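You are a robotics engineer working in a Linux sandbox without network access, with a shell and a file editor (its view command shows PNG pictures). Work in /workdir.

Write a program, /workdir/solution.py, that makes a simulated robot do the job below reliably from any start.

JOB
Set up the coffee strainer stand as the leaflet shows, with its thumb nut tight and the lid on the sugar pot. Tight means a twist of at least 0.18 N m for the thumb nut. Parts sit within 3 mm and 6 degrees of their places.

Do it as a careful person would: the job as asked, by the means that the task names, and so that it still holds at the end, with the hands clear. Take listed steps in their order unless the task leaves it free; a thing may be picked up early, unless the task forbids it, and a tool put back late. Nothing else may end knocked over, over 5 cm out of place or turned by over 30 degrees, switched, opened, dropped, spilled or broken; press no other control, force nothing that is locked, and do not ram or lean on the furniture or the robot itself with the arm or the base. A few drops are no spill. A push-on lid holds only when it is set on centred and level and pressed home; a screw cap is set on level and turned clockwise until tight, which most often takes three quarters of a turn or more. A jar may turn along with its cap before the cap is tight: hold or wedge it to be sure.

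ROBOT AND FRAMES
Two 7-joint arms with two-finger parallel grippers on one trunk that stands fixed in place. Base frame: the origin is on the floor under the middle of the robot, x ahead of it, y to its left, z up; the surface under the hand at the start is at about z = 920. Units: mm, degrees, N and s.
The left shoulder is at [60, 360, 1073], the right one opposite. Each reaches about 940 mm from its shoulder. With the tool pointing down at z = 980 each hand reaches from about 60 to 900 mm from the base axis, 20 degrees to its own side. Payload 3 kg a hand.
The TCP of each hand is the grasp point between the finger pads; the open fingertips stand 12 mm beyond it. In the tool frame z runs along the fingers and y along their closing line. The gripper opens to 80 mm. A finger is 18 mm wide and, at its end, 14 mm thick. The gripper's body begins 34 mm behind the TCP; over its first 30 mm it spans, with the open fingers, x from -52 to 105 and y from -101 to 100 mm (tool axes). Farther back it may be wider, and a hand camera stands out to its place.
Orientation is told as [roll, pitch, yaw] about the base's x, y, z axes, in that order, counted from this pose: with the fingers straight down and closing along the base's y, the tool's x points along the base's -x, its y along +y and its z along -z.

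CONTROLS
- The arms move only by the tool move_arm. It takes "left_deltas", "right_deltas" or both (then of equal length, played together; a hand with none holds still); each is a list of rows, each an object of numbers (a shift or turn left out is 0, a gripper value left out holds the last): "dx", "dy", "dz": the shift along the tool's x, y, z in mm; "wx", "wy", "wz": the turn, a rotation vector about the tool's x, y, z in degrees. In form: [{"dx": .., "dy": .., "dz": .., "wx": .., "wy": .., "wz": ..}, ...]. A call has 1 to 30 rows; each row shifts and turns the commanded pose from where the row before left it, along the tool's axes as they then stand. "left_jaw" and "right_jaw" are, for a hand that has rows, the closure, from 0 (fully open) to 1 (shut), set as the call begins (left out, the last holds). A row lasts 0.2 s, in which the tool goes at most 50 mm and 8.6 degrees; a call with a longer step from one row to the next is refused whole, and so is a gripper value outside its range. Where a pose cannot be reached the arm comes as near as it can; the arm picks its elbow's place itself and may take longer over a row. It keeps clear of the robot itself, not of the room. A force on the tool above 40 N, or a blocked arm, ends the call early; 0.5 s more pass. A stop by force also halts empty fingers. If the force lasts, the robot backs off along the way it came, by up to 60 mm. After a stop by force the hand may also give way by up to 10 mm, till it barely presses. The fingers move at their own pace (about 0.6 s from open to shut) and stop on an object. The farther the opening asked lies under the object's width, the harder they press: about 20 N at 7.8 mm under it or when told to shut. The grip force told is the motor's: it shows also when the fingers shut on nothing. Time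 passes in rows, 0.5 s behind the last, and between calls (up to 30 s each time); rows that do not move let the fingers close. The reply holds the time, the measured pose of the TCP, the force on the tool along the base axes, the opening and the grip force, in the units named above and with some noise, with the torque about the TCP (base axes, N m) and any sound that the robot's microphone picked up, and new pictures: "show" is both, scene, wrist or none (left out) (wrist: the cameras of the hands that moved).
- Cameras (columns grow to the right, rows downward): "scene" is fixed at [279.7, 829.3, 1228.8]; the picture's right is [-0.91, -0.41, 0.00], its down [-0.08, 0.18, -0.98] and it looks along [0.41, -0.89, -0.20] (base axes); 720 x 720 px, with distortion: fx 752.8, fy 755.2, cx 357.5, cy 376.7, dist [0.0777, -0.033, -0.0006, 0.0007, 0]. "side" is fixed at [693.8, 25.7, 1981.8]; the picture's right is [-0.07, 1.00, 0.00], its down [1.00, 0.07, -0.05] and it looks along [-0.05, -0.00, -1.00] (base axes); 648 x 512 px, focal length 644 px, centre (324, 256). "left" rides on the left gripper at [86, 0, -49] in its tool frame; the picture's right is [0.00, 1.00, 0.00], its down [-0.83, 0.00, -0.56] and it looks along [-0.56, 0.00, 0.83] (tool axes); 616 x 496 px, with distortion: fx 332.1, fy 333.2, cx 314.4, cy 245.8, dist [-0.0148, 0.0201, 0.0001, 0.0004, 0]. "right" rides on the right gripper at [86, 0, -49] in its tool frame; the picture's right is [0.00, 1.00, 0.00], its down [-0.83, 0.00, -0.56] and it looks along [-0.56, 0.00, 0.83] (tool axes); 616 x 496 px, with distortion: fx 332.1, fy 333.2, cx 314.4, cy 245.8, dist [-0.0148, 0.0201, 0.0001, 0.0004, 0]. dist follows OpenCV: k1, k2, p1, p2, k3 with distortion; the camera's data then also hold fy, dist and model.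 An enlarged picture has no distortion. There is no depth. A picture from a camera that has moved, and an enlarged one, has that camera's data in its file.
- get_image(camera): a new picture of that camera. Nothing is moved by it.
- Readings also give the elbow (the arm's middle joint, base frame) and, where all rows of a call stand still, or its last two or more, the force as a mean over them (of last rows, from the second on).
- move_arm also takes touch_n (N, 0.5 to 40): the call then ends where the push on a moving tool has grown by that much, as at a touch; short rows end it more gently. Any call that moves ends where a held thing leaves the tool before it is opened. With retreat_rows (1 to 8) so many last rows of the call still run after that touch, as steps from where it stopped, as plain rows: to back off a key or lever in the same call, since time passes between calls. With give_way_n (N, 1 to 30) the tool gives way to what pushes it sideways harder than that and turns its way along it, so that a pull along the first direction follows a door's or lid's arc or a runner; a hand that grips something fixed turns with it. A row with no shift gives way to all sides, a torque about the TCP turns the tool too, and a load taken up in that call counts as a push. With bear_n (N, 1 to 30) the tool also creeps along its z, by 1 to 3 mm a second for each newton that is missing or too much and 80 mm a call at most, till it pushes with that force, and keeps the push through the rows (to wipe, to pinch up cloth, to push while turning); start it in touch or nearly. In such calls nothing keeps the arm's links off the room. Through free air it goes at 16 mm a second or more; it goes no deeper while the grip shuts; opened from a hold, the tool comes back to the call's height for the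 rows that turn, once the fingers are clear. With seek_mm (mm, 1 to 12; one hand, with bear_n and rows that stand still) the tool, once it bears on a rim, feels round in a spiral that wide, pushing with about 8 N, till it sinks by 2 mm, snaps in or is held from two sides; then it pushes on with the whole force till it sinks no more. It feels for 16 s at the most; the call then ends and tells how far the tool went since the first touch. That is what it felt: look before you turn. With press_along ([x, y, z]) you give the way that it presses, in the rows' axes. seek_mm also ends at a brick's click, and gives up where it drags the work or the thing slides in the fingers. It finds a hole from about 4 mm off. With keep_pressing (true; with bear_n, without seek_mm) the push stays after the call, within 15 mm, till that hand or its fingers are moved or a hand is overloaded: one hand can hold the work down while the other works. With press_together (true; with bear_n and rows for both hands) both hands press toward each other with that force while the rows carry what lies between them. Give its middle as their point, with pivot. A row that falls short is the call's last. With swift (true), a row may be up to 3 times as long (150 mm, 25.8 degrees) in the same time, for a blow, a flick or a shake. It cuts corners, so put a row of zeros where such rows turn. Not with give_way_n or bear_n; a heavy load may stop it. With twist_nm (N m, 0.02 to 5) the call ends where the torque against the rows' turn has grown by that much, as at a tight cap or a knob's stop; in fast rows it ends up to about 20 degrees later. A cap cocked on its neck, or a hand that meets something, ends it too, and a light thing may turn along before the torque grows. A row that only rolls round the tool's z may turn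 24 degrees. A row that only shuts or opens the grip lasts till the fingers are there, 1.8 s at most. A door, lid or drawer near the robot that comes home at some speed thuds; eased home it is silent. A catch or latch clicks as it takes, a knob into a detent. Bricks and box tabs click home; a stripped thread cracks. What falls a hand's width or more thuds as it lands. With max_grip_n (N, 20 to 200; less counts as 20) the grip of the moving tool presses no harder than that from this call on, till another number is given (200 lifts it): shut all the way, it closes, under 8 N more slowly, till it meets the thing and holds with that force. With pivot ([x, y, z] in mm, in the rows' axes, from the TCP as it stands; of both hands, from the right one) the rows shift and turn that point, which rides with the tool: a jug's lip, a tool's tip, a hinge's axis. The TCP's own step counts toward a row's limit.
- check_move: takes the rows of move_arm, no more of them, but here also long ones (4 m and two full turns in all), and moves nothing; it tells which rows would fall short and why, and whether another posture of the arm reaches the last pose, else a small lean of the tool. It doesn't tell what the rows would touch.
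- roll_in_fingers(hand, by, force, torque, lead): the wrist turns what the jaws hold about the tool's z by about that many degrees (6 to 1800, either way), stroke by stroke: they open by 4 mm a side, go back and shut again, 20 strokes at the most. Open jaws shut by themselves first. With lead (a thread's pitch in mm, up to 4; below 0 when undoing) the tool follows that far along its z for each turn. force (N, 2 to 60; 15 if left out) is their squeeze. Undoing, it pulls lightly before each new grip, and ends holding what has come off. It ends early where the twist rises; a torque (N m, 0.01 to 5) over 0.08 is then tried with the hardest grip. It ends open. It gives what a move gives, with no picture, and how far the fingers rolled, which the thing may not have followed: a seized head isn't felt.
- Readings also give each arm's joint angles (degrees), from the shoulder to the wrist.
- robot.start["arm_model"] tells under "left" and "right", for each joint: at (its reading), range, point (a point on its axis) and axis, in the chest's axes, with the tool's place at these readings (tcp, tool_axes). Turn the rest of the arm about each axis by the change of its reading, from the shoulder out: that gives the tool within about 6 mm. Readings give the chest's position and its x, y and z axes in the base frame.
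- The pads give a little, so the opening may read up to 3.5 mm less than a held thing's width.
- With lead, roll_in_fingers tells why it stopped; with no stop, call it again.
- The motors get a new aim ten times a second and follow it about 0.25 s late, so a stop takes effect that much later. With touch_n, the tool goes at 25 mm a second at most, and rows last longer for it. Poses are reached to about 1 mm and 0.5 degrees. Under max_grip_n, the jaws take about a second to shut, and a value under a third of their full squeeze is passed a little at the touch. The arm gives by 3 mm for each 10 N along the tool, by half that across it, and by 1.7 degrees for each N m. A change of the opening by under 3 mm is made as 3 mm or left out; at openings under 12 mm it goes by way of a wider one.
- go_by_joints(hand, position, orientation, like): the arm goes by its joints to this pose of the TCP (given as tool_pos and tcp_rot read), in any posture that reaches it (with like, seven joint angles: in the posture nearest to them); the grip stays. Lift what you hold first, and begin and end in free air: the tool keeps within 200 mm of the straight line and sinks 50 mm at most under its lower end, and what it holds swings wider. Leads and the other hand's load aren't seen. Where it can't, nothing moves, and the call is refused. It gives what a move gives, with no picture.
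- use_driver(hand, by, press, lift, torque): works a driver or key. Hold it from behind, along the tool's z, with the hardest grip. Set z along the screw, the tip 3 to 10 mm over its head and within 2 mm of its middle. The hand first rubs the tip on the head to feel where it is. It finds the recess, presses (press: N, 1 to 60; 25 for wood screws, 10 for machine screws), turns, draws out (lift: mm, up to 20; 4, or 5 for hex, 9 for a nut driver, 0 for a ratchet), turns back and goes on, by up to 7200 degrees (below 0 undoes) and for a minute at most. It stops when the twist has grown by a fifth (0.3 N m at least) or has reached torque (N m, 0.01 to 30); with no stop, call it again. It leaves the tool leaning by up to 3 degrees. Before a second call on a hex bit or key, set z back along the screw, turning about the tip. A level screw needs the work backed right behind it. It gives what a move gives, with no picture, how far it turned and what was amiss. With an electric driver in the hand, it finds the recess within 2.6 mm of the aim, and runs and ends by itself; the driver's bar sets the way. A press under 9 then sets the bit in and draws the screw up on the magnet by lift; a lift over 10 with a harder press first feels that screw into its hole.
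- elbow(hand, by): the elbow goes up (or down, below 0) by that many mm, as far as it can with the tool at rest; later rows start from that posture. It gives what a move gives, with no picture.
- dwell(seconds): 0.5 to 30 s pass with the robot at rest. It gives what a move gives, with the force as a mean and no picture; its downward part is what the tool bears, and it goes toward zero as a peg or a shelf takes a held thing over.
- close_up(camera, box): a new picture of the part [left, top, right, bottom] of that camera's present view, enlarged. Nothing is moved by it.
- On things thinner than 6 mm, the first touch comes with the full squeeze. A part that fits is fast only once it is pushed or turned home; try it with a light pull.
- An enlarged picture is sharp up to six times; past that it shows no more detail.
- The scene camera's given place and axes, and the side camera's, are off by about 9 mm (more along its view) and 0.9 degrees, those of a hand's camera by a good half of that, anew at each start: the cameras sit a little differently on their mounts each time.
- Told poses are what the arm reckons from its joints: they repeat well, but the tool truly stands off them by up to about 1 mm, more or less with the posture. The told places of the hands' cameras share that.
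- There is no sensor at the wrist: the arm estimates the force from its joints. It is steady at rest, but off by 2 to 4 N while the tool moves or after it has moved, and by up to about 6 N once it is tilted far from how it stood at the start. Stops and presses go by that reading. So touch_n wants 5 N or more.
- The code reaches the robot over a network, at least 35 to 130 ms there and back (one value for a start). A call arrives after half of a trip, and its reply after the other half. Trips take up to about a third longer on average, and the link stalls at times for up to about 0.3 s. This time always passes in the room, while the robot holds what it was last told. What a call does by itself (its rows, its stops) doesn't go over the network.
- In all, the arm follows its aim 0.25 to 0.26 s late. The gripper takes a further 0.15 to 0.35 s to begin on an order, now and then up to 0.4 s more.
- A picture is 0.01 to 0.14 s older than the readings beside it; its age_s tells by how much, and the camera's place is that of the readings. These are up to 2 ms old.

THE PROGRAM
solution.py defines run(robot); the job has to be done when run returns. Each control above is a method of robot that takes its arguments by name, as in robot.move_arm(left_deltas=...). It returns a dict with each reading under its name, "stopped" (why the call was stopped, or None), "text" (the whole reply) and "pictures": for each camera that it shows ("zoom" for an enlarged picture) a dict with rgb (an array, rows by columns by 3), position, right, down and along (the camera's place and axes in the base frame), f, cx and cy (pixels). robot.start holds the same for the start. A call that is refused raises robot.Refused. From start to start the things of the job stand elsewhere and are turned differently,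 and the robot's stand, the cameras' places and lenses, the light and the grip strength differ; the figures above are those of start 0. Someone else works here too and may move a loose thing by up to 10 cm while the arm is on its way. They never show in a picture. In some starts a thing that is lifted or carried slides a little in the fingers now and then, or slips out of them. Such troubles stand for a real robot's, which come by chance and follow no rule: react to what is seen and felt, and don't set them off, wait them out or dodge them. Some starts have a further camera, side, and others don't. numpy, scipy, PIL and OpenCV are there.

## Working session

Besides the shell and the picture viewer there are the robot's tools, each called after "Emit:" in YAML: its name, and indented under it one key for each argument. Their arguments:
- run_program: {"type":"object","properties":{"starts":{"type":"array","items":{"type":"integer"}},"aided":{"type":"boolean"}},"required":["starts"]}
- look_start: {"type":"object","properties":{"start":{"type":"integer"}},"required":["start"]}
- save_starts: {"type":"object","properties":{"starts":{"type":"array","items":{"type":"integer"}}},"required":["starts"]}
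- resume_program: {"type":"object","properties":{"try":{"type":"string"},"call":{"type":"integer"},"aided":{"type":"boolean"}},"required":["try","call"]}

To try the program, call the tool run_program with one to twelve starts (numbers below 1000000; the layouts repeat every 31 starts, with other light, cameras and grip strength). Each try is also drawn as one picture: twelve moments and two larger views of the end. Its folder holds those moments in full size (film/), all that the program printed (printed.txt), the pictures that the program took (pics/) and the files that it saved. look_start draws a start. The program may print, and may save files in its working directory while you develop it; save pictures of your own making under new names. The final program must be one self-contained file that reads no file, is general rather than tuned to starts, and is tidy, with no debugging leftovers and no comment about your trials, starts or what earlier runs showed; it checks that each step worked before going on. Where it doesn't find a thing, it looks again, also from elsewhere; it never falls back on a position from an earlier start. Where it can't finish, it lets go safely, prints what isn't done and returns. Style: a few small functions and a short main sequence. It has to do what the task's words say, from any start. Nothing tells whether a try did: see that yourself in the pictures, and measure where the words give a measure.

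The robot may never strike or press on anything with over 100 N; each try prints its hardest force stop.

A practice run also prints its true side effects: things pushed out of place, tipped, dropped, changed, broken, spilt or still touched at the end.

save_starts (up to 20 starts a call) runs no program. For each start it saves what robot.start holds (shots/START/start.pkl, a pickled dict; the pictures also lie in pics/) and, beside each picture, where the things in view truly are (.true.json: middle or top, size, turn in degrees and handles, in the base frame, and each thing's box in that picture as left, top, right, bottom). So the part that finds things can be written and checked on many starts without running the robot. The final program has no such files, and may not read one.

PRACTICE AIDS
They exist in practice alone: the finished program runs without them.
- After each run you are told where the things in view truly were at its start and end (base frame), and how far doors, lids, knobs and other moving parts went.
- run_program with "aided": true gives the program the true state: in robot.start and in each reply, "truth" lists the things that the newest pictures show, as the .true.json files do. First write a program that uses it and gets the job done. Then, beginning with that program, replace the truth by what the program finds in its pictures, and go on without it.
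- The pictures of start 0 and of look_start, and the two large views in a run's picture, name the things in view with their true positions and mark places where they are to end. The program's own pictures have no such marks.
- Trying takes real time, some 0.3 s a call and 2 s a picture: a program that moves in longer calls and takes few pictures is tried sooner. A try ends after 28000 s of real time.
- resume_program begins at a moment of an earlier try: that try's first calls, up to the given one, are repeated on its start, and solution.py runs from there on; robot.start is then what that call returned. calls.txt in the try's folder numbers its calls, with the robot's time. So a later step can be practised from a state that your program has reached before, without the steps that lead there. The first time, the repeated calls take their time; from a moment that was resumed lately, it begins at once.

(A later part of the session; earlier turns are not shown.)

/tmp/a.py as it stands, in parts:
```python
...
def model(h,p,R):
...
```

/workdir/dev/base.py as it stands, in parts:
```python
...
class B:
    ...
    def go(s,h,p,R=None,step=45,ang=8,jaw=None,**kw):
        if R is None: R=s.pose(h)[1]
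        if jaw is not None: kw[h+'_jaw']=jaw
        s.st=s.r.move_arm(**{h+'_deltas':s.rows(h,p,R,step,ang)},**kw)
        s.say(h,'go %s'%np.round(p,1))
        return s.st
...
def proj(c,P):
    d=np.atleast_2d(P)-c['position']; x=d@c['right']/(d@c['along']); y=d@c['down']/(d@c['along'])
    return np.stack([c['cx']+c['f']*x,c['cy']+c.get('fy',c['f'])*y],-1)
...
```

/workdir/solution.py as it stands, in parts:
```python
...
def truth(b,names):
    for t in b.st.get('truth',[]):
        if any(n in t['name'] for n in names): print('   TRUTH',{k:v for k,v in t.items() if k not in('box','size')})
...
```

```bash
mkdir -p /workdir/dev/src && cd /workdir/dev/src && cat > 1_geometry.py <<'E'
"""Sets up the coffee strainer stand, with the two hand cameras as its eyes.

Every part has a simple solid model. Parts are found by colour, measured by fitting the model's edges to the
pictures, and looked at again before each grasp, in the hand, and after letting go.
Units: mm, degrees, N. A pose is a 4 x 4 matrix, in the robot's base frame unless a comment says otherwise.
"""
from collections import namedtuple
from itertools import product

import cv2
import numpy as np
from numpy.linalg import inv, norm
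from scipy.ndimage import gaussian_filter1d
from scipy.spatial.transform import Rotation


class Trouble(Exception):
    """A step did not go as planned."""


# ---------------------------------------------------------------- poses

EYE = np.eye(4)
DOWN = np.diag([-1., 1, -1, 1])  # the tool with its fingers straight down


def pose(point=(0, 0, 0), yaw=0, pitch=0, roll=0):
    T = np.eye(4)
    T[:3, :3], T[:3, 3] = Rotation.from_euler('xyz', [roll, pitch, yaw], degrees=True).as_matrix(), point
    return T


def lift(height):
    return pose((0, 0, height))


def nudge(step):
    """The pose for a shift and a rotation vector."""
    T = np.eye(4)
    T[:3, :3], T[:3, 3] = Rotation.from_rotvec(step[3:], degrees=True).as_matrix(), step[:3]
    return T


def step_to(A, B):
    """The shift and rotation vector that lead from A to B, in the axes of A."""
    T = inv(A) @ B
    return np.r_[T[:3, 3], Rotation.from_matrix(T[:3, :3]).as_rotvec(degrees=True)]


def apply(T, points):
    return points @ T[:3, :3].T + T[:3, 3]


def unit(v):
    return v / (norm(v, axis=-1, keepdims=True) + 1e-9)


def wrap(angle):
    return (angle + 180) % 360 - 180


# ---------------------------------------------------------------- solids

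CORNERS = np.array([(1, 1), (-1, 1), (-1, -1), (1, -1)])


def spread(length, step):
    """Evenly spaced fractions of a length, at most a step apart."""
    count = int(np.ceil(length / step))
    return (np.arange(count) + .5) / max(count, 1)


class Loft:
    """A rectangle of half sizes `half`, grown by a radius, swept along z: a box, cylinder or cone.

    `cut` makes it a hollow, and `rims` tells which of its two ends have an edge that shows.
    """

    def __init__(self, z, radius, half=(0, 0), at=EYE, cut=False, rims=(0, 1)):
        self.z, self.radius, self.half = np.array(z, float), np.ones(2) * radius, np.array(half, float)
        self.at, self.back, self.cut, self.rims = at, inv(at), cut, rims

    def distance(self, points):
        p = apply(self.back, points)
        q, z = np.abs(p[:, :2]) - self.half, p[:, 2]
        side = norm(np.maximum(q, 0), axis=1) + np.minimum(q.max(1), 0) - np.interp(z, self.z, self.radius)
        end = np.maximum(self.z[0] - z, z - self.z[1])
        return np.hypot(np.maximum(side, 0), np.maximum(end, 0)) + np.minimum(np.maximum(side, end), 0)

    def outline(self, level, step):
        """Points round the wall at a fraction of the height, and their outward normals."""
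        core, quarters = [], []
        for k, (a, b) in enumerate(zip(CORNERS * self.half, np.roll(CORNERS, -1, 0) * self.half)):
            arc, side = spread(self.radius.max() * np.pi / 2, step), spread(norm(b - a), step)
            core += [a] * len(arc) + [a + (b - a) * t for t in side]
            quarters += list(k + arc) + [k + 1] * len(side)
        return self.wall(np.array(core), np.array(quarters) * np.pi / 2, level)

    def wall(self, core, angles, level):
        normals = np.c_[np.cos(angles), np.sin(angles), 0 * angles]
        z, radius = (np.interp(level, (0, 1), ends) * np.ones((len(angles), 1)) for ends in (self.z, self.radius))
        return np.c_[core, z] + normals * radius, normals

    def skin(self, step):
        rings = [self.outline(level, step)[0] for level in np.r_[0, spread(np.ptp(self.z), step), 1]]
        sizes = spread(self.half.min() + self.radius.max(), step)
        caps = [ring * (size, size, 1) for ring in (rings[0], rings[-1]) for size in sizes]
        return apply(self.at, np.vstack(rings + caps))

    def edges(self, eye, step):
        """Points on the edges that may show from `eye`, their tangents, and a point beside each adjoining face."""
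        found = []
        for end in self.rims:
            points, normals = self.outline(end, step)
            out, up = normals * (-1 if self.cut else 1), np.array([0, 0, 2 * end - 1])
            found.append((points, np.cross((0, 0, 1), normals), points + .7 * out - .3 * up, points + .7 * up - .3 * out))
        levels = spread(np.ptp(self.z), step)
        for core, angle in [] if self.cut else self.flanks(apply(self.back, eye)):
            (foot, head), (out, _) = self.wall(np.array([core] * 2), np.array([angle] * 2), np.array([[0], [1]]))
            points = foot + (head - foot) * levels[:, None]
            found.append((points, np.tile(unit(head - foot), (len(levels), 1)), points + .7 * out, points + .7 * out))
        points, tangents, *beside = (np.vstack([f[k] for f in found] + [np.zeros((0, 3))]) for k in range(4))
        return apply(self.at, points), tangents @ self.at[:3, :3].T, *(apply(self.at, p) for p in beside)

    def flanks(self, eye):
        """Where the lengthwise edges run: at a box's corners, or where the line of sight grazes a round wall."""
        if self.radius.max() <= 2 and self.half.any():
            return [(c * self.half, np.arctan2(c[1], c[0])) for c in CORNERS]
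        radius = self.radius[0] + (eye[2] - self.z[0]) * (self.radius[1] - self.radius[0]) / np.ptp(self.z)
        sights = [(core, eye[:2] - core) for core in np.unique(CORNERS * self.half, axis=0)]
        return [(core, np.arctan2(v[1], v[0]) + side * np.arccos(radius / norm(v)))
                for core, v in sights if abs(radius) < norm(v) for side in (1, -1)]


def carve(lofts, points):
    """The signed distance of points from the solid that the lofts make up, taken in their order."""
    distance = np.full(len(points), np.inf)
    for loft in lofts:
        distance = np.maximum(distance, -loft.distance(points)) if loft.cut else np.minimum(distance, loft.distance(points))
    return distance


class Thing:
    """A solid whose `painted` lofts have a known colour. It lies in the pose `rest`, and looks alike in `turns` turns."""

    def __init__(self, colour, painted, bare=(), rest=EYE, turns=1):
        self.colour, self.painted, self.lofts = np.array(colour), painted, [*painted, *bare]
        self.rest, self.turns = rest, [pose(yaw=360 * k / turns) for k in range(turns)]
        rough = np.vstack([loft.skin(10) for loft in self.lofts])
        self.low, self.high = rough.min(0) - 1, rough.max(0) + 1
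        self.step = max(2, norm(self.high - self.low) / 40)
        self.skin, self.paint = self.surface(self.lofts), self.surface(painted)

    def surface(self, lofts):
        points = np.vstack([loft.skin(2 * self.step) for loft in lofts if not loft.cut])
        return points[np.abs(carve(self.lofts, points)) < .3]

    def distance(self, points, limit):
        """The signed distance of points from the solid, or `limit` if that is less."""
        near = np.all((points > self.low - limit) & (points < self.high + limit), axis=-1)
        distance = np.full(near.shape, float(limit))
        if near.any():
            distance[near] = np.minimum(limit, carve(self.lofts, points[near]))
        return distance

    def edges(self, eye):
        points, tangents, *beside = map(np.vstack, zip(*(loft.edges(eye, self.step) for loft in self.lofts)))
        real = (np.abs(carve(self.lofts, points)) < .3) & np.all([carve(self.lofts, p) > .1 for p in beside], axis=0)
        return points[real], tangents[real]


E
cat > 2_things.py <<'E'
# ---------------------------------------------------------------- the things of the job

# Ranges of log(R/G), log(G/B) and log(G), each taken relative to the table top.
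STONE = (-.3, -.065), (-.12, .2), (-1.5, 1.2)
WOOD = (.15, .7), (.1, .7), (-1.5, 2)
YELLOW = (-.05, .45), (.6, 3), (-1.5, 2)
BLUE = (-3, -.25), (-3, -.22), (-3, 2)
RED = (.3, 3), (-.3, .15), (-1.5, 2)
WHITE = (-.25, .1), (-.2, .3), (.55, 4)

MUG_SPOT, POT_SPOT, POST_SPOT = pose((-40, -24, 0)), pose((60, -15, 0)), pose((-40, 47, 0))
RING_SPOT = pose((0, -71, 0))

THINGS = {
    'base': Thing(STONE, [Loft((0, 28), 14.4, (90.6, 55.6), rims=(1,)),
                          Loft((24, 28), 29.1, at=MUG_SPOT, cut=True, rims=(1,)),
                          Loft((24, 28), 26.1, at=POT_SPOT, cut=True, rims=(1,)),
                          Loft((7, 28), .25, (8, 8), at=POST_SPOT, cut=True, rims=(1,))]),
    'post': Thing(WOOD, [Loft((0, 21), 1, (7, 7)), Loft((21, 156), 1, (10, 10)), Loft((156, 169), 1, (6, 6))],
                  [Loft((169, 184), 3)], rest=pose((-92, 0, 11), pitch=90), turns=4),
    'mug': Thing(BLUE, [Loft((0, 58), 28, rims=(1,)), Loft((18, 48), 3, at=pose((47, 0, 0)), rims=()),
                        Loft((27, 46), 3, at=pose((0, 0, 16), pitch=90), rims=()),
                        Loft((27, 46), 3, at=pose((0, 0, 50), pitch=90), rims=()),
                        Loft((4, 58), 25.8, cut=True, rims=(1,))]),
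    'pot': Thing(YELLOW, [Loft((0, 45.6), 25, rims=(1,)), Loft((25, 45.6), 21.4, cut=True, rims=(1,))], turns=24),
    'lid': Thing(YELLOW, [Loft((0, 7), (18.75, 20.5), rims=()), Loft((7, 10), 25), Loft((10, 13), (25, 7), rims=()),
                          Loft((13, 27), 7, rims=(0,)), Loft((27, 29), (7, 5))], turns=24),
    'ring arm': Thing(WOOD, [Loft((0, 14), 40, at=RING_SPOT), Loft((0, 14), 1, (15, 33), at=pose((0, -17, 0))),
                             Loft((0, 14), 29, at=RING_SPOT, cut=True), Loft((0, 14), .3, (7, 7), cut=True)],
                      rest=pose((0, 47, 0))),
    'nut': Thing(YELLOW, [Loft((0, 4), 9, rims=()), Loft((4, 15), 13.5), Loft((15, 16), (13.5, 12.5), rims=()),
                          Loft((0, 16), 3.3, cut=True, rims=(1,))], turns=24),
    'strainer': Thing(RED, [Loft((48, 103), 6, at=pose((0, 0, 11), pitch=90))],
                      [Loft((0, 2), 34), Loft((-58, 0), (4, 26), rims=()), Loft((-8, 2), (21, 24.5), cut=True, rims=(1,))],
                      rest=lift(70)),
    'beaker': Thing(WHITE, [Loft((0, 70), 32)]),
    'leaflet': Thing(WHITE, [Loft((0, 322), 1, (209, .5), at=pose(roll=-35))]),
}


E
cat > 3_vision.py <<'E'
# ---------------------------------------------------------------- seeing

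AREA = (300, 1100), (-480, 540)  # the part of the table that is searched, in x and y
FINGER = np.array([(x, y * np.interp(z, (-24, -4), (27.5, 14)), z) for x, y, z in
                   product(np.linspace(-9.5, 9.5, 5), np.linspace(0, 1, 5), np.linspace(-34, 12, 11))])


def fingers(gap):
    """Points of the two fingers in the tool's frame."""
    return [(FINGER + (0, gap / 2, 0)) * (1, side, 1) for side in (1, -1)]


class Camera:
    """What is learnt about a hand's camera: how it truly sits on its mount, and the table's colour in it."""

    def __init__(self):
        self.mount, self.tint = EYE, None


class View:
    """An undistorted picture from a hand's camera."""

    def __init__(self, picture, camera, tool, gap, table):
        self.camera, self.tool, self.told = camera, tool, pose(picture['position'])
        self.told[:3, :3] = Rotation.from_matrix(np.c_[picture['right'], picture['down'], picture['along']]).as_matrix()
        self.lens = np.array([[picture['f'], 0, picture['cx']], [0, picture.get('fy', picture['f']), picture['cy']], [0, 0, 1]])
        size, distortion = picture['rgb'].shape[1::-1], np.array(picture.get('dist', np.zeros(5)))
        maps = cv2.initUndistortRectifyMap(self.lens, distortion, None, self.lens, size, cv2.CV_32FC1)
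        rgb = cv2.remap(picture['rgb'], *maps, cv2.INTER_CUBIC, borderMode=cv2.BORDER_REPLICATE).astype(np.float32)
        self.lab = cv2.cvtColor(rgb / 255, cv2.COLOR_RGB2Lab) * np.float32([1, 1.5, 1.5])
        red, green, blue = np.log(cv2.GaussianBlur(rgb, (0, 0), 1) + 4).transpose(2, 0, 1)
        self.tone = np.dstack([red - green, green - blue, green])
        self.open = self.open_pixels(size, gap)
        self.measure_table(table)

    @property
    def pose(self):
        return self.told @ self.camera.mount

    def pixels(self, points, shift=EYE):
        p = apply(inv(self.pose @ shift), points) @ self.lens.T
        return p[:, :2] / np.maximum(p[:, 2:], 1)

    def sample(self, image, points):
        u, v = np.round(self.pixels(points)).astype(int).T
        return image[v.clip(0, image.shape[0] - 1), u.clip(0, image.shape[1] - 1)]

    def open_pixels(self, size, gap):
        """The pixels that are neither at the border nor covered by a finger."""
        mask = np.ones(size[::-1], np.uint8)
        for finger in fingers(gap):
            cv2.fillConvexPoly(mask, cv2.convexHull(np.int32(self.pixels(apply(self.tool, finger)))), 0)
        return cv2.erode(mask, np.ones((9, 9)), borderValue=0) > 0

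    def measure_table(self, table):
        """Takes the table's brightness from this picture, and its colour from the camera's first one."""
        points = np.array(list(product(range(400, 850, 10), range(-300, 350, 10), [table])))
        tones = self.sample(self.tone, points)[self.sample(self.open, points)]
        tone = np.median(tones if len(tones) else self.tone[self.open], axis=0)
        if self.camera.tint is None:
            self.camera.tint = tone[:2]
        self.tone -= np.r_[self.camera.tint, tone[2]]

    def coloured(self, thing):
        return (cv2.inRange(self.tone, *thing.colour.T) > 0) & self.open

    def snap(self, points, tangents, reach):
        """For each point of a model's edge: the nearest picture edge across it, its normal, and whether there is one."""
        pixels = self.pixels(points)
        along = unit(self.pixels(points + .1 * tangents) - pixels)
        across, offsets = along[:, ::-1] * (-1, 1), np.arange(-reach - 2, reach + 2.01, .5)
        lines = pixels[:, None] + across[:, None] * offsets[:, None]
        profile = np.mean([cv2.remap(self.lab, np.float32(lines + k * along[:, None]), None, cv2.INTER_LINEAR,
                                     borderMode=cv2.BORDER_REPLICATE) for k in (-1, 0, 1)], axis=0)
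        slope = norm(gaussian_filter1d(profile, 1.5, axis=1, order=1), axis=2) * 2
        before, peak, after, offsets = slope[:, :-2], slope[:, 1:-1], slope[:, 2:], offsets[1:-1]
        merit = peak * ((peak >= before) & (peak > after) & (abs(offsets) <= reach)) * np.exp(-(offsets / reach) ** 2)
        best = np.arange(len(points)), merit.argmax(1)
        fine = .25 * (before - after)[best] / np.minimum((before - 2 * peak + after)[best], -1e-6)
        return pixels + across * (offsets[best[1]] + fine.clip(-.25, .25))[:, None], across, merit[best] > 1.2

    def plan(self, image, height, cell):
        """The image as it falls on the level plane at a height; rows run along y and columns along x."""
        plane = np.array([[cell, 0, AREA[0][0]], [0, cell, AREA[1][0]], [0, 0, height], [0, 0, 1]])
        size = tuple(int((high - low) / cell) for low, high in AREA)
        return cv2.warpPerspective(np.float32(image), self.lens @ inv(self.pose)[:3] @ plane, size,
                                   flags=cv2.INTER_LINEAR | cv2.WARP_INVERSE_MAP)


def colour_guesses(thing, views, floor, count=6):
    """Poses in which a thing that lies on the floor level covers its colour best, the best first."""
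    paint = apply(thing.rest, thing.paint)
    radius = norm(paint[:, :2], axis=1).max()
    cell, heights = max(1.5, radius / 25), np.percentile(paint[:, 2], 0) + np.ptp(paint[:, 2]) * np.array([.2, .5, .8])
    plans = [sum(view.plan(view.coloured(thing), floor + z, cell) for view in views) /
             np.maximum(1, sum(view.plan(view.open, floor + z, cell) for view in views)) for z in heights]
    span = np.arange(-int(radius / cell) - 5, int(radius / cell) + 6) * cell
    grid = np.stack(np.meshgrid(span, heights, span, indexing='ij'), -1)[..., [2, 0, 1]].transpose(1, 0, 2, 3)
    guesses = []
    for yaw in range(0, 360, 5) if len(thing.turns) < 12 else [0]:
        distance = carve(thing.painted, apply(inv(pose(yaw=yaw) @ thing.rest), grid.reshape(-1, 3))).reshape(grid.shape[:3])
        body, halo = np.float32(distance < cell / 2), np.float32(abs(distance.min(0) - 3 * cell) < 1.5 * cell)
        score = sum(cv2.filter2D(plan, -1, layer) for plan, layer in zip(plans, body)) / body.sum()
        score -= cv2.filter2D(np.min(plans, axis=0), -1, halo) / halo.sum()
        peaks = np.argwhere((score > max(.15, .4 * score.max())) & (score == cv2.dilate(score, np.ones((21, 21)))))
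        guesses += [(score[row, col], AREA[0][0] + col * cell, AREA[1][0] + row * cell, yaw) for row, col in peaks]
    kept = []
    for _, x, y, yaw in sorted(guesses, reverse=True):
        if len(kept) < count and all(np.hypot(x - a, y - b) > radius / 2 or abs(wrap(yaw - c)) > 40 for a, b, c in kept):
            kept.append((x, y, yaw))
    return [pose((x, y, floor), yaw) @ thing.rest for x, y, yaw in kept]


def least_misfit(misfit, x, weights, blur, slack):
    """Robust least squares; `slack` tells how far each unknown is expected to be from zero."""
    for _ in range(4):
        error = misfit(x)
        slopes = np.stack([(misfit(x + change) - error) * 1e3 for change in np.eye(len(x)) / 1e3], axis=1)
        trust, prior = weights / (blur ** 2 + error ** 2), 1 / (np.square(slack) + x ** 2)
        x = x - np.linalg.solve(slopes.T * trust @ slopes + np.diag(prior), slopes.T @ (trust * error) + prior * x)
    return x


Fit = namedtuple('Fit', 'pose edges colour mount')  # edges, colour: the shares of the model that the pictures bear out
ON_TABLE = 10, 10, .05, .02, .02, 10                # how far a pose may be off: shifts and turns along x, y and z
FIXED = .3, .3, .2, .05, .05, .2
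LOOSE = 2, 2, 1, 2, 2, 3
IN_HAND = .7, .2, .7, .3, 1.5, .3
MOUNT = 4, 4, 4, .5, .5, .5


class Scene:
    """Where the things are believed to be."""

    def __init__(self):
        self.table, self.at = 920., {}

    def distance(self, points, limit, without=()):
        """The distance of points from the nearest thing, or `limit` if that is less."""
        distances = [THINGS[name].distance(apply(inv(T), points), limit) for name, T in self.at.items() if name not in without]
        return np.min(distances + [np.full(points.shape[:-1], limit)], axis=0)

    def shown(self, name, T, points, view):
        """Which of a thing's own points the view shows, were the thing in the pose T."""
        points = apply(T, points)
        shown = view.sample(view.open, points)
        sights = view.pose[:3, 3] - points[shown]
        depths = np.minimum(np.r_[1:16, 16:260:4], norm(sights, axis=1)[:, None])
        rays = points[shown, None] + unit(sights)[:, None] * depths[..., None]
        distance = np.minimum(self.distance(rays, 1, [name]), THINGS[name].distance(apply(inv(T), rays), 1))
        shown[shown] = distance.min(1) > -.15
        return shown

    def marks(self, name, T, views):
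        """For each view that shows the thing: the view, and the points and tangents of the edges it shows."""
        marks = []
        for view in views:
            points, tangents = THINGS[name].edges(apply(inv(T), view.pose[:3, 3]))
            shown = self.shown(name, T, points, view)
            if shown.sum() > 10:
                marks.append((view, points[shown], tangents[shown]))
        return marks

    def colour_share(self, name, T, views):
        """How much of the thing's painted surface has its colour in the views; None if they show too little of it."""
        thing = THINGS[name]
        paint = thing.paint[::1 + len(thing.paint) // 200]
        hits = np.concatenate([view.sample(view.coloured(thing), apply(T, paint[self.shown(name, T, paint, view)]))
                               for view in views])
        return hits.mean() if len(hits) > len(paint) / 10 else None

    def fit(self, name, T, views, slack, reach=4, axes=None):
        """Moves the pose T till the model's edges lie on the pictures' edges, which are sought up to `reach` away.

        `slack` holds for the frame `axes` (the base's axes at the thing, if none); six more values free the camera's mount.
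        """
        marks, axes = self.marks(name, T, views), pose(T[:3, 3]) if axes is None else axes
        if not marks:
            return Fit(T, 0, 0, EYE)
        x = np.zeros(len(slack))

        def poses(x):
            return axes @ nudge(x[:6]) @ inv(axes) @ T, nudge(x[6:]) if len(x) > 6 else EYE

        def misfit(x):
            moved, mount = poses(x)
            return np.concatenate([((view.pixels(apply(moved, points), mount) - pixels) * across).sum(1)
                                   for (view, points, _), (pixels, across, _) in zip(marks, snaps)])

        scale = np.median([view.lens[0, 0] / norm(apply(T, points.mean(0)) - view.pose[:3, 3]) for view, points, _ in marks])
        for width in np.geomspace(max(2, reach * scale), 2, 5):
            moved, mount = poses(x)
            seen = [view.pose @ inv(mount) @ inv(view.pose) @ moved for view, _, _ in marks]
            snaps = [view.snap(apply(S, points), tangents @ S[:3, :3].T, width) for S, (view, points, tangents) in zip(seen, marks)]
            weights = np.concatenate([found * min(1, 30 / len(found)) for _, _, found in snaps])
            x = least_misfit(misfit, x, weights, width / 4, slack)
        edges = np.mean((weights > 0) & (abs(misfit(x)) < max(.8, .4 * scale)))
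        moved, mount = poses(x)
        return Fit(moved, edges, self.colour_share(name, moved, views) or 0, mount)

    def search(self, name, views):
        """The best fit among all places on the table where the views show the thing's colour."""
        fits = [self.fit(name, guess, views, ON_TABLE, 5) for guess in colour_guesses(THINGS[name], views, self.table)]
        return max(fits, key=lambda fit: fit.edges * fit.colour, default=Fit(EYE, 0, 0, EYE))


E
cat > 4_arm.py <<'E'
# ---------------------------------------------------------------- the arms' reach and bulk

SIDE = {'left': 1, 'right': -1}
PAD = lift(4)  # the middle of the finger pads, in the tool's frame
HAND = np.vstack([loft.skin(9) for loft in (
    Loft((-110, -34), (16, 4), (16, 97)),                     # body
    Loft((-85, -47), 1, (11, 44), at=pose((-40, 0, 0))),      # box on its back
    Loft((-78, -46), 1, (15, 12), at=pose((90, 0, 0))),       # camera
    Loft((0, 60), 6, at=pose((30, 0, -100), pitch=58)),       # its bracket
    Loft((-260, -110), 46),                                   # wrist
    Loft((-150, -110), 30, (0, 58)))])


def posture(hand, tools):
    """For poses of the tool, with the elbow up: the strain (over 1 is too near a limit), the wrist's place and its spin."""
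    shoulder, (x, y, z, tcp) = np.array([60, 360 * SIDE[hand], 1073]), np.moveaxis(np.array(tools)[..., :3, :], -1, 0)
    forearm = unit(tcp - 207 * z - shoulder)
    for _ in range(6):
        link = unit(np.cross(z, np.cross(forearm, z)))
        wrist = tcp - 207 * z - 88 * link
        reach, out = norm(wrist - shoulder, axis=-1), unit(wrist - shoulder)
        side = unit(np.cross((0, 0, 1), out))
        dip = np.arccos(((reach ** 2 + 392.8 ** 2 - 326.6 ** 2) / (2 * reach * 392.8)).clip(-1, 1))[..., None] + np.radians(12.1)
        forearm = out * np.cos(dip) - np.cross(out, side) * np.sin(dip)
    bend, swivel = (np.degrees(np.arccos((a * b).sum(-1).clip(-1, 1))) for a, b in ((forearm, z), (np.cross(link, z), side)))
    spin = wrap(np.degrees(np.arctan2(-(link * y).sum(-1), -(link * x).sum(-1))) + 45 * SIDE[hand])
    strains = (reach - 620) / 88, (420 - reach) / 90, (45 - bend) / 30, (swivel - 60) / 45, (abs(spin) - 100) / 45
    return np.max(strains, axis=0).clip(0), wrist, spin


def angles(hand, tool):
    """Yaw, pitch and roll of the tool, with the yaw in the turn that the wrist's range allows."""
    roll, pitch, yaw = Rotation.from_matrix((tool @ DOWN)[:3, :3]).as_euler('xyz', degrees=True)
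    near = posture(hand, tool)[2] - 45 * SIDE[hand] + np.degrees(np.arctan2(tool[1, 3] - 360 * SIDE[hand], tool[0, 3] - 60))
    return np.array([near + wrap(yaw - near), pitch, roll])


def line(corners, step):
    """Tool poses along straight lines through corners (x, y, z, yaw, pitch, roll); what is held level stays level."""
    poses = []
    for a, b in zip(corners, corners[1:]):
        count = int(np.ceil(max(norm((b - a)[:3]) / step, norm((b - a)[3:]) / 6.5, 1e-6)))
        poses += [pose(p[:3], *p[3:]) @ DOWN for p in np.linspace(a, b, count + 1)[1:]]
    return poses


def viewpoint(target, distance, yaw, slope):
    """The tool's pose from which its camera looks at a point, along a yaw and down by a slope."""
    tool = pose(yaw=yaw, pitch=slope - 56) @ DOWN
    return pose(target - apply(tool, np.array([86, 0, -49]) + distance * np.array([-.56, 0, .83]))) @ tool


E
cat > /tmp/cov.py <<'E'
import sys; exec(''.join(open(f'/workdir/dev/src/{f}.py').read() for f in ('1_geometry','2_things','3_vision','4_arm')))
np.set_printoptions(suppress=True,linewidth=160,precision=2)
print({n:(len(t.skin),len(t.paint),round(t.step,1)) for n,t in THINGS.items()},len(HAND))
for h,p,r in [('left',(719,61,1232),(0,-5,0)),('left',(568,-12,1058),(0,40,-90)),('left',(725,91,1052),(0,-50,-7)),('right',(629,-36,1096),(0,0,100)),('left',(728,89,1115),(0,0,-178))]:
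    T=pose(p,r[2],r[1],r[0])@DOWN; print(posture(h,T),angles(h,T))
E
python3 /tmp/cov.py
```

```text
{'base': (952, 952, np.float64(6.4)), 'post': (516, 492, np.float64(4.7)), 'mug': (824, 824, np.float64(2.9)), 'pot': (1000, 1000, np.float64(2.2)), 'lid': (2140, 2140, 2), 'ring arm': (848, 848, np.float64(3.9)), 'nut': (632, 632, 2), 'strainer': (572, 88, np.float64(4.3)), 'beaker': (936, 936, np.float64(2.9)), 'leaflet': (646, 646, np.float64(13.4))} 3680
(np.float64(1.0870920418188335), array([ 621.29,   97.72, 1431.24]), np.float64(69.66203790218083)) [ 0. -5.  0.]
(np.float64(0.5119890110141951), array([ 507.32,  -96.24, 1257.54]), np.float64(1.4034443715049179)) [-90.  40.  -0.]
(np.float64(1.4050489373775918), array([ 603.61,  184.02, 1216.94]), np.float64(163.22720218199163)) [ -7. -50.   0.]
(np.float64(0.0), array([ 552.53,  -79.54, 1303.  ]), np.float64(25.34194686847121)) [100.   0.   0.]
(np.float64(0.6829501444207864), array([ 646.45,  122.08, 1322.  ]), np.float64(-110.9181651869493)) [-178.    0.    0.]
```

```bash
cd /workdir/dev/src && cat > 5_plan.py <<'E'
def bulk(hand, tool, gap):
    """Points of the hand, and the middle of the wrist joint."""
    return apply(tool, np.vstack([HAND, *fingers(gap)])), posture(hand, tool)[1]


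def clearance(scene, hand, tool, gap, without=(), load=np.zeros((0, 3))):
    """How far the hand and its load (points in the tool's frame) keep from the things, and from the table."""
    points, wrist = bulk(hand, tool, gap)
    points = np.vstack([points, apply(tool, load)])
    things = min(scene.distance(points, 30, without).min(), scene.distance(wrist[None], 100, without)[0] - 65)
    return things, min(points[:, 2].min(), wrist[2] - 65) - scene.table


# ---------------------------------------------------------------- choosing grips

Grip = namedtuple('Grip', 'tool width cost')  # the tool's pose in the part's frame
Part = namedtuple('Part', 'support seat depth catch grips')
Plan = namedtuple('Plan', 'cost hand grip goal')
TILTS, HEADINGS = (0, 15, 25, 35, 45, -15, -30), range(0, 360, 15)
STANDOFF = 75


def grip(place, tilt, width, cost=0, roll=0):
    """A grip with the pads at a place, closing along its y. A tilt above 0 raises the camera."""
    return Grip(place @ pose(roll=roll) @ pose(pitch=tilt) @ DOWN @ inv(PAD), width, cost)


def lean(tilt):
    """Upright hands are best, and a raised camera is better than a lowered one."""
    return (tilt / (60 if tilt > 0 else 30)) ** 2


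def above(level, tilt):
    """The height of the pads' middle at which the fingertips just clear a level."""
    return level + 2.5 + 8 * np.cos(np.radians(tilt)) + 9.5 * abs(np.sin(np.radians(tilt)))


def round_grips(level, width):
    return [grip(pose((0, 0, above(level, tilt)), yaw), tilt, width, lean(tilt)) for yaw, tilt in product(HEADINGS, TILTS)]


def post_grips():
    """Slanted grips can stand the post up; the others serve to shift it on the table."""
    sides = [pose(yaw=yaw) for yaw in (0, 90, 180, 270)]
    return [grip(side @ pose((11 - above(0, 90 + tilt), 0, z)), tilt, 22, abs(z - 104) / 40 + abs(tilt + 50) / 60)
            for side, tilt, z in product(sides, (-45, -50, -60), (104, 94, 84))] + \
           [grip(side @ pose((-4, 0, z), pitch=-90) @ pose(yaw=yaw), 0, 22, np.inf)
            for side, yaw, z in product(sides, (0, 180), (88, 70, 106, 55, 120))]


def ring_grips():
    """Grips across the tongue can set the arm on the post; those on the ring's wall serve to shift it."""
    return [grip(pose((0, -8, above(0, tilt)), yaw), tilt, 32, lean(tilt)) for yaw, tilt in product((90, 270), TILTS)] + \
           [grip(RING_SPOT @ pose(yaw=yaw) @ pose((0, 34.5, above(0, tilt)), flip), tilt, 11, np.inf)
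            for yaw, flip, tilt in product(range(45, 316, 30), (0, 180), (0, 20, 35))]


def handle_grips():
    return [grip(pose((60, 0, 11), yaw), tilt, 12, lean(tilt) + (roll / 50) ** 2, roll)
            for yaw, tilt, roll in product((0, 180), TILTS, range(-45, 46, 15))]


# In the leaflet's order. `seat` is in the support's frame; a part overlaps its support by `depth`, closely by `catch`.
PARTS = {
    'post': Part('base', POST_SPOT @ lift(7), 21, 21, post_grips()),
    'mug': Part('base', MUG_SPOT @ pose((0, 0, 24), 200), 4, 4, round_grips(33, 56)),
    'pot': Part('base', POT_SPOT @ lift(24), 4, 4, round_grips(20, 50)),
    'lid': Part('pot', lift(38.6), 7, 7, round_grips(12, 14)),
    'ring arm': Part('post', lift(156), 28, 13, ring_grips()),
    'nut': Part('post', lift(176), 8, 8, round_grips(0, 26.3)),
    'strainer': Part('ring arm', RING_SPOT @ lift(14), 58, 8, handle_grips()),
}


def hover(name):
    """How high a part is lifted before it goes sideways."""
    return PARTS[name].depth + 22


def visit_strain(hand, name, tools):
    """The worst strain at poses of the tool, backed off from them, and with the part lifted."""
    return np.max([posture(hand, T)[0] for T in (tools, tools @ lift(-STANDOFF), lift(hover(name)) @ tools)], axis=0)


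def leeway(scene, hand, name, tool, grip):
    """The least clearance of the barely open hand on its way in to a grip; 0 if it would touch anything."""
    gap, least = grip.width + 6, np.inf
    for back in map(lift, (0, -20, -45, -STANDOFF)):
        things, table = clearance(scene, hand, tool @ back, gap, [name])
        part = THINGS[name].distance(bulk(hand, grip.tool @ back, gap)[0], 5).min()
        if min(things, table, part) < 1.5:
            return 0
        least = min(least, things)
    return least


def best_plan(scene, name, start, goal, final=True):
    """The hand, grip and turn of the goal that bring a part from one pose to another most easily."""
    grips = [grip for grip in PARTS[name].grips if grip.cost < np.inf or not final]
    tools, goals = np.array([grip.tool for grip in grips]), goal @ np.array(THINGS[name].turns)
    options, crowding = [], {}
    for hand in SIDE:
        strains = np.broadcast_arrays(visit_strain(hand, name, start @ tools), visit_strain(hand, name, goals[:, None] @ tools))
        options += [Plan(strains[0][t, g] ** 2 + strains[1][t, g] ** 2 + grips[g].cost * final if final else
                         strains[0][t, g] ** 2 + strains[1][t, g] ** 2, hand, grips[g], goals[t])
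                    for t, g in np.argwhere(np.maximum(*strains) < 1)]
    best = Plan(np.inf, None, None, None)
    for plan in sorted(options, key=lambda plan: plan.cost):
        if plan.cost >= best.cost:
            break
        cost = plan.cost
        for tool in start @ plan.grip.tool, plan.goal @ plan.grip.tool:
            key = plan.hand, *np.round(tool, 2).flat
            if key not in crowding:
                room = leeway(scene, plan.hand, name, tool, plan.grip)
                crowding[key] = max(0, 3 / room - .2) if room else np.inf
            cost += crowding[key]
        if cost < best.cost:
            best = plan._replace(cost=cost)
    return best


def staging_plan(scene, name, goal):
    """A plan that lays a part down on a free spot from which it can be brought to its goal."""
    thing, start, best, lowest = THINGS[name], scene.at[name], None, np.inf
    spots = sorted(product(range(450, 700, 60), range(-240, 400, 60)), key=lambda spot: norm(spot - start[:2, 3]))
    for spot, yaw in product(spots, range(0, 360, 30) if len(thing.turns) < 12 else [0]):
        stage = pose((*spot, scene.table), yaw) @ thing.rest
        if scene.distance(apply(stage, thing.skin), 30, [name]).min() >= 30:
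            onward = best_plan(scene, name, stage, goal).cost
            plan = best_plan(scene, name, start, stage, final=False) if onward < lowest else None
            if plan and plan.cost + onward < lowest:
                best, lowest = plan, plan.cost + onward
        if lowest < 3:
            break
    return best


E
cat > 6_arm.py <<'E'
# ---------------------------------------------------------------- one arm

class Arm:
    """An arm, its camera, and the part that it holds."""

    def __init__(self, robot, hand, scene):
        self.robot, self.hand, self.scene, self.camera = robot, hand, scene, Camera()
        self.load, self.hold = None, EYE  # the held part's name, and its pose in the tool's frame
        self.read(robot.start)

    def read(self, reply):
        roll, pitch, yaw = reply[self.hand + '_tcp_rot']
        self.tool = pose(reply[self.hand + '_tool_pos'], yaw, pitch, roll) @ DOWN
        self.gap, self.torque = reply[self.hand + '_finger_gap'], reply[self.hand + '_wrist_torque']
        if self.load:
            self.scene.at[self.load] = self.tool @ self.hold

    def send(self, poses, **options):
        """Goes through poses, one a row. Tells whether it got to the end."""
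        for first in range(0, len(poses), 30):
            batch = poses[first:first + 30]
            rows = [dict(zip(('dx', 'dy', 'dz', 'wx', 'wy', 'wz'), step_to(a, b).tolist()))
                    for a, b in zip([self.tool, *batch], batch)]
            reply = self.robot.move_arm(**{self.hand + '_deltas': rows}, **options)
            self.read(reply)
            if reply['stopped'] or norm(step_to(self.tool, batch[-1])) > 10:
                return False
        return True

    def open_to(self, gap):
        self.send([self.tool], **{self.hand + '_jaw': float(np.clip(1 - gap / 80, 0, 1))})

    def corner(self, tool):
        return np.r_[tool[:3, 3], angles(self.hand, tool)]

    def slide(self, goal, step=25, **options):
        """Goes straight to a pose. Tells whether it got there."""
        return self.send(line([self.corner(self.tool), self.corner(goal)], step), **options)

    def room(self, tool):
        load = apply(self.hold, THINGS[self.load].skin) if self.load else np.zeros((0, 3))
        return min(clearance(self.scene, self.hand, tool, self.gap, [self.load], load))

    def route(self, goal):
        """Poses that lead to the goal within reach and clear of all things: straight, or else higher and nearer."""
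        start, end = self.corner(self.tool), self.corner(goal)
        room = min(20, self.room(self.tool) - 2, self.room(goal) - 2)
        strain = max(1, *posture(self.hand, [self.tool, goal])[0]) + .1
        detours = [[start, end]]
        for rise, pull in product((0, 50, 100, 160, 220), (0, .15, .3)):
            a, b = start.copy(), end.copy()
            a[2] = b[2] = max(start[2], end[2]) + rise
            pulled = [np.r_[c[:2] + pull * ((60, 360 * SIDE[self.hand]) - c[:2]), c[2:]] for c in (a, b)]
            detours += [[start, a, *pulled, b, end], [start, *pulled, end], [start, a, pulled[1], end], [start, pulled[0], b, end]]
        for corners in detours:
            poses = line(corners, 30 if self.load else 40)
            if posture(self.hand, poses)[0].max() < strain and all(self.room(tool) >= room for tool in poses):
                return poses
        raise Trouble(f'the {self.hand} arm finds no clear way')

    def travel(self, goal):
        if not self.send(self.route(goal)):
            raise Trouble(f'the {self.hand} arm was stopped on its way')

    def look(self):
        picture = self.robot.get_image(camera=self.hand)['pictures'][self.hand]
        return View(picture, self.camera, self.tool, self.gap, self.scene.table)

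    def look_from(self, tool):
        """Takes a picture from a pose, or from as near to it as the arm reaches with ease."""
        inward = unit(np.array([60 - tool[0, 3], 360 * SIDE[self.hand] - tool[1, 3], 0]))
        poses = [pose(inward * distance) @ tool for distance in range(0, 300, 15)]
        self.travel(poses[np.argmin(posture(self.hand, poses)[0].clip(.8))])
        return self.look()

    def park(self):
        parked = pose((420, 450 * SIDE[self.hand], self.scene.table + 330)) @ DOWN
        if norm(step_to(self.tool, parked)) > 15:
            self.travel(parked)


E
cat > 7_job.py <<'E'
# ---------------------------------------------------------------- the job

OVERVIEWS = (580, 200, 0, 72), (700, 170, -160, 88)  # the left camera's aim in x and y, yaw and slope; mirrored for the right
BASE_VIEWS = (20, 0, 230, -180, 85), (-30, 0, 230, -90, 55), (0, 40, 300, 45, 60), (0, 0, 240, 0, 45)


class Job:
    def __init__(self, robot):
        self.scene = Scene()
        self.arms = {hand: Arm(robot, hand, self.scene) for hand in SIDE}

    def use(self, hand):
        """The arm to work with, once the other is out of its way."""
        for other in self.arms.values():
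            if other.hand != hand:
                other.park()
        return self.arms[hand]

    def overview(self, arm):
        side = SIDE[arm.hand]
        return [arm.look_from(viewpoint((x, y * side, self.scene.table), 410, yaw * side, slope)) for x, y, yaw, slope in OVERVIEWS]

    def base_views(self, arm):
        side, base = SIDE[arm.hand], self.scene.at['base'][:3, 3]
        return [arm.look_from(viewpoint(base + (x, y * side, 28), distance, yaw * side, slope))
                for x, y, distance, yaw, slope in BASE_VIEWS]


E
cat > /workdir/dev/x_survey.py <<'E'
import pickle
def run(robot):
    job=Job(robot); recs=[]; truth={}
    g=robot.get_image
    class R:
        def __getattr__(s,k): return getattr(robot,k)
        def get_image(s,camera):
            r=g(camera=camera); a=job.arms[camera]
            recs.append((camera,r['pictures'][camera],a.tool,a.gap))
            for t in r.get('truth',[]): truth[t['name']]=t
            return r
    for a in job.arms.values(): a.robot=R()
    for hand in ('left','right'):
        arm=job.use(hand)
        views=job.overview(arm)
        if 'base' not in job.scene.at:
            f=job.scene.search('base',views); print('base',np.round(f.pose[:3,3]),f.edges,f.colour); job.scene.at['base']=f.pose
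        job.base_views(arm)
    pickle.dump((recs,truth),open('survey.pkl','wb'))
E
cat > /workdir/dev/build.sh <<'E'
#!/bin/bash
cd /workdir; cat dev/src/[1-9]_*.py "$@" > solution.py; python3 -m py_compile solution.py && rm -rf __pycache__
E
chmod +x /workdir/dev/build.sh; /workdir/dev/build.sh dev/x_survey.py; cd /workdir; cat > /tmp/a.py <<'E'
import time,pickle,json,glob
t=time.time(); exec(open('/workdir/solution.py').read()); print(time.time()-t)
np.set_printoptions(suppress=True,linewidth=160,precision=1)
for i in (0,1,8,28):
    s=pickle.load(open(f'shots/{i}/start.pkl','rb'))
    class Rb: start=s
    job=Job(Rb); V=[View(s['pictures'][h],a.camera,a.tool,a.gap,920) for h,a in job.arms.items()]
    t=time.time(); f=job.scene.search('base',V); print(i,f.pose[:3,3],f.edges,f.colour,time.time()-t)
    job.scene.at['base']=f.pose
    for h,a in job.arms.items():
        def travel(g,a=a): 
            r=a.route(g); print(h,a.corner(g),len(r),posture(h,g)[0].round(2)); a.tool=g
        a.travel=travel; a.look=lambda:None
        a.park(); job.overview(a); job.base_views(a); a.park()
E
python3 /tmp/a.py
```

```text
0.9683077335357666
0 [678.3  52.4 920. ] 0.27647058823529413 0.9243243243243243 1.1024041175842285
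left [ 420.  450. 1250.   -0.    0.    0.] 8 0.0
left [ 522.3  200.  1239.6   -0.    16.     0. ] 7 0.0
left [ 669.4  158.9 1243.1 -160.    32.     0. ] 25 0.0
left [ 666.9   52.4 1092.9 -180.    29.     0. ] 5 0.3
left [ 648.3   97.6 1089.1  -90.    -1.     0. ] 15 0.0
left [ 630.3   44.4 1153.2   45.     4.     0. ] 21 0.38
left [ 602.1   52.4 1086.2   -0.   -11.     0. ] 8 0.0
left [ 420.  450. 1250.   -0.    0.    0.] 12 0.0
right [ 420. -450. 1250.    0.    0.    0.] 7 0.0
right [ 522.3 -200.  1239.6    0.    16.     0. ] 7 0.0
right [ 669.4 -158.9 1243.1  160.    32.     0. ] 25 0.0
right [ 666.9   52.4 1092.9  180.    29.     0. ] 7 0.05
right [ 648.3    7.1 1089.1   90.    -1.     0. ] 15 0.26
right [ 630.3   60.3 1153.2  -45.     4.    -0. ] 21 0.75
right [ 602.1   52.4 1086.2    0.   -11.     0. ] 8 0.0
right [ 420. -450. 1250.    0.    0.    0.] 14 0.0
1 [724.4  17.3 920. ] 0.6038251366120219 0.9123711340206185 1.0816402435302734
left [ 420.  450. 1250.   -0.    0.    0.] 8 0.0
left [ 522.3  200.  1239.6   -0.    16.     0. ] 7 0.0
left [ 669.4  158.9 1243.1 -160.    32.     0. ] 25 0.0
left [ 713.    17.3 1092.8 -180.    29.     0. ] 6 0.16
left [ 694.4   62.6 1089.1  -90.    -1.     0. ] 15 0.34
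left [ 676.4    9.3 1153.2   45.     4.     0. ] 21 0.78
left [ 648.2   17.3 1086.2    0.   -11.     0. ] 8 0.0
left [ 420.  450. 1250.   -0.    0.    0.] 13 0.0
right [ 420. -450. 1250.    0.    0.    0.] 7 0.0
right [ 522.3 -200.  1239.6    0.    16.     0. ] 7 0.0
right [ 669.4 -158.9 1243.1  160.    32.     0. ] 25 0.0
right [ 713.    17.3 1092.8  180.    29.     0. ] 6 0.07
right [ 694.4  -27.9 1089.1   90.    -1.     0. ] 15 0.51
right [ 663.7   17.3 1153.2  -45.     4.    -0. ] 21 0.8
right [ 648.2   17.3 1086.2   -0.   -11.     0. ] 8 0.0
right [ 420. -450. 1250.    0.    0.    0.] 14 0.0
8 [818.3 110.6 920. ] 0.35 0.9438202247191011 1.040146827697754
left [ 420.  450. 1250.   -0.    0.    0.] 6 0.0
left [ 522.3  200.  1239.6   -0.    16.     0. ] 7 0.0
left [ 669.4  158.9 1243.1 -160.    32.     0. ] 25 0.0
left [ 807.   110.6 1092.9 -180.    29.     0. ] 6 0.19
left [ 773.9  160.  1089.1  -90.    -1.     0. ] 15 0.79
left [ 714.   123.1 1153.2   45.     4.     0. ] 21 0.67
left [ 742.2  110.6 1086.2   -0.   -11.     0. ] 8 0.17
left [ 420.  450. 1250.   -0.    0.    0.] 13 0.0
right [ 420. -450. 1250.    0.    0.    0.] 9 0.0
right [ 522.3 -200.  1239.6    0.    16.     0. ] 7 0.0
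right [ 669.4 -158.9 1243.1  160.    32.     0. ] 25 0.0
right [ 756.2   78.7 1092.9  180.    29.     0. ] 8 0.69
right [ 697.7   12.4 1089.1   90.    -1.     0. ] 15 0.75
right [ 646.    34.8 1153.2  -45.     4.    -0. ] 21 0.74
right [ 692.8   76.6 1086.2   -0.   -11.     0. ] 8 0.69
right [ 420. -450. 1250.    0.    0.    0.] 16 0.0
28 [793.7 136.  920. ] 0.40532544378698226 0.7861271676300579 1.4133646488189697
left [ 420.  450. 1250.   -0.    0.    0.] 5 0.0
left [ 522.3  200.  1239.6   -0.    16.     0. ] 7 0.0
left [ 669.4  158.9 1243.1 -160.    32.     0. ] 25 0.0
left [ 782.3  136.  1092.9 -180.    29.     0. ] 5 0.26
left [ 763.7  181.2 1089.1  -90.    -1.     0. ] 15 0.62
left [ 717.3  137.6 1153.2   45.     4.     0. ] 21 0.65
left [ 717.5  136.  1086.2   -0.   -11.     0. ] 8 0.0
left [ 420.  450. 1250.   -0.    0.    0.] 12 0.0
right [ 420. -450. 1250.    0.    0.    0.] 9 0.0
right [ 522.3 -200.  1239.6    0.    16.     0. ] 7 0.0
right [ 669.4 -158.9 1243.1  160.    32.     0. ] 25 0.0
right [ 732.9  102.  1092.9  180.    29.     0. ] 8 0.65
right [ 675.3   34.1 1089.1   90.    -1.     0. ] 15 0.66
right [ 624.8   55.1 1153.2  -45.     4.    -0. ] 21 0.67
right [ 669.6   99.8 1086.2    0.   -11.     0. ] 8 0.65
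right [ 420. -450. 1250.    0.    0.    0.] 16 0.0
```

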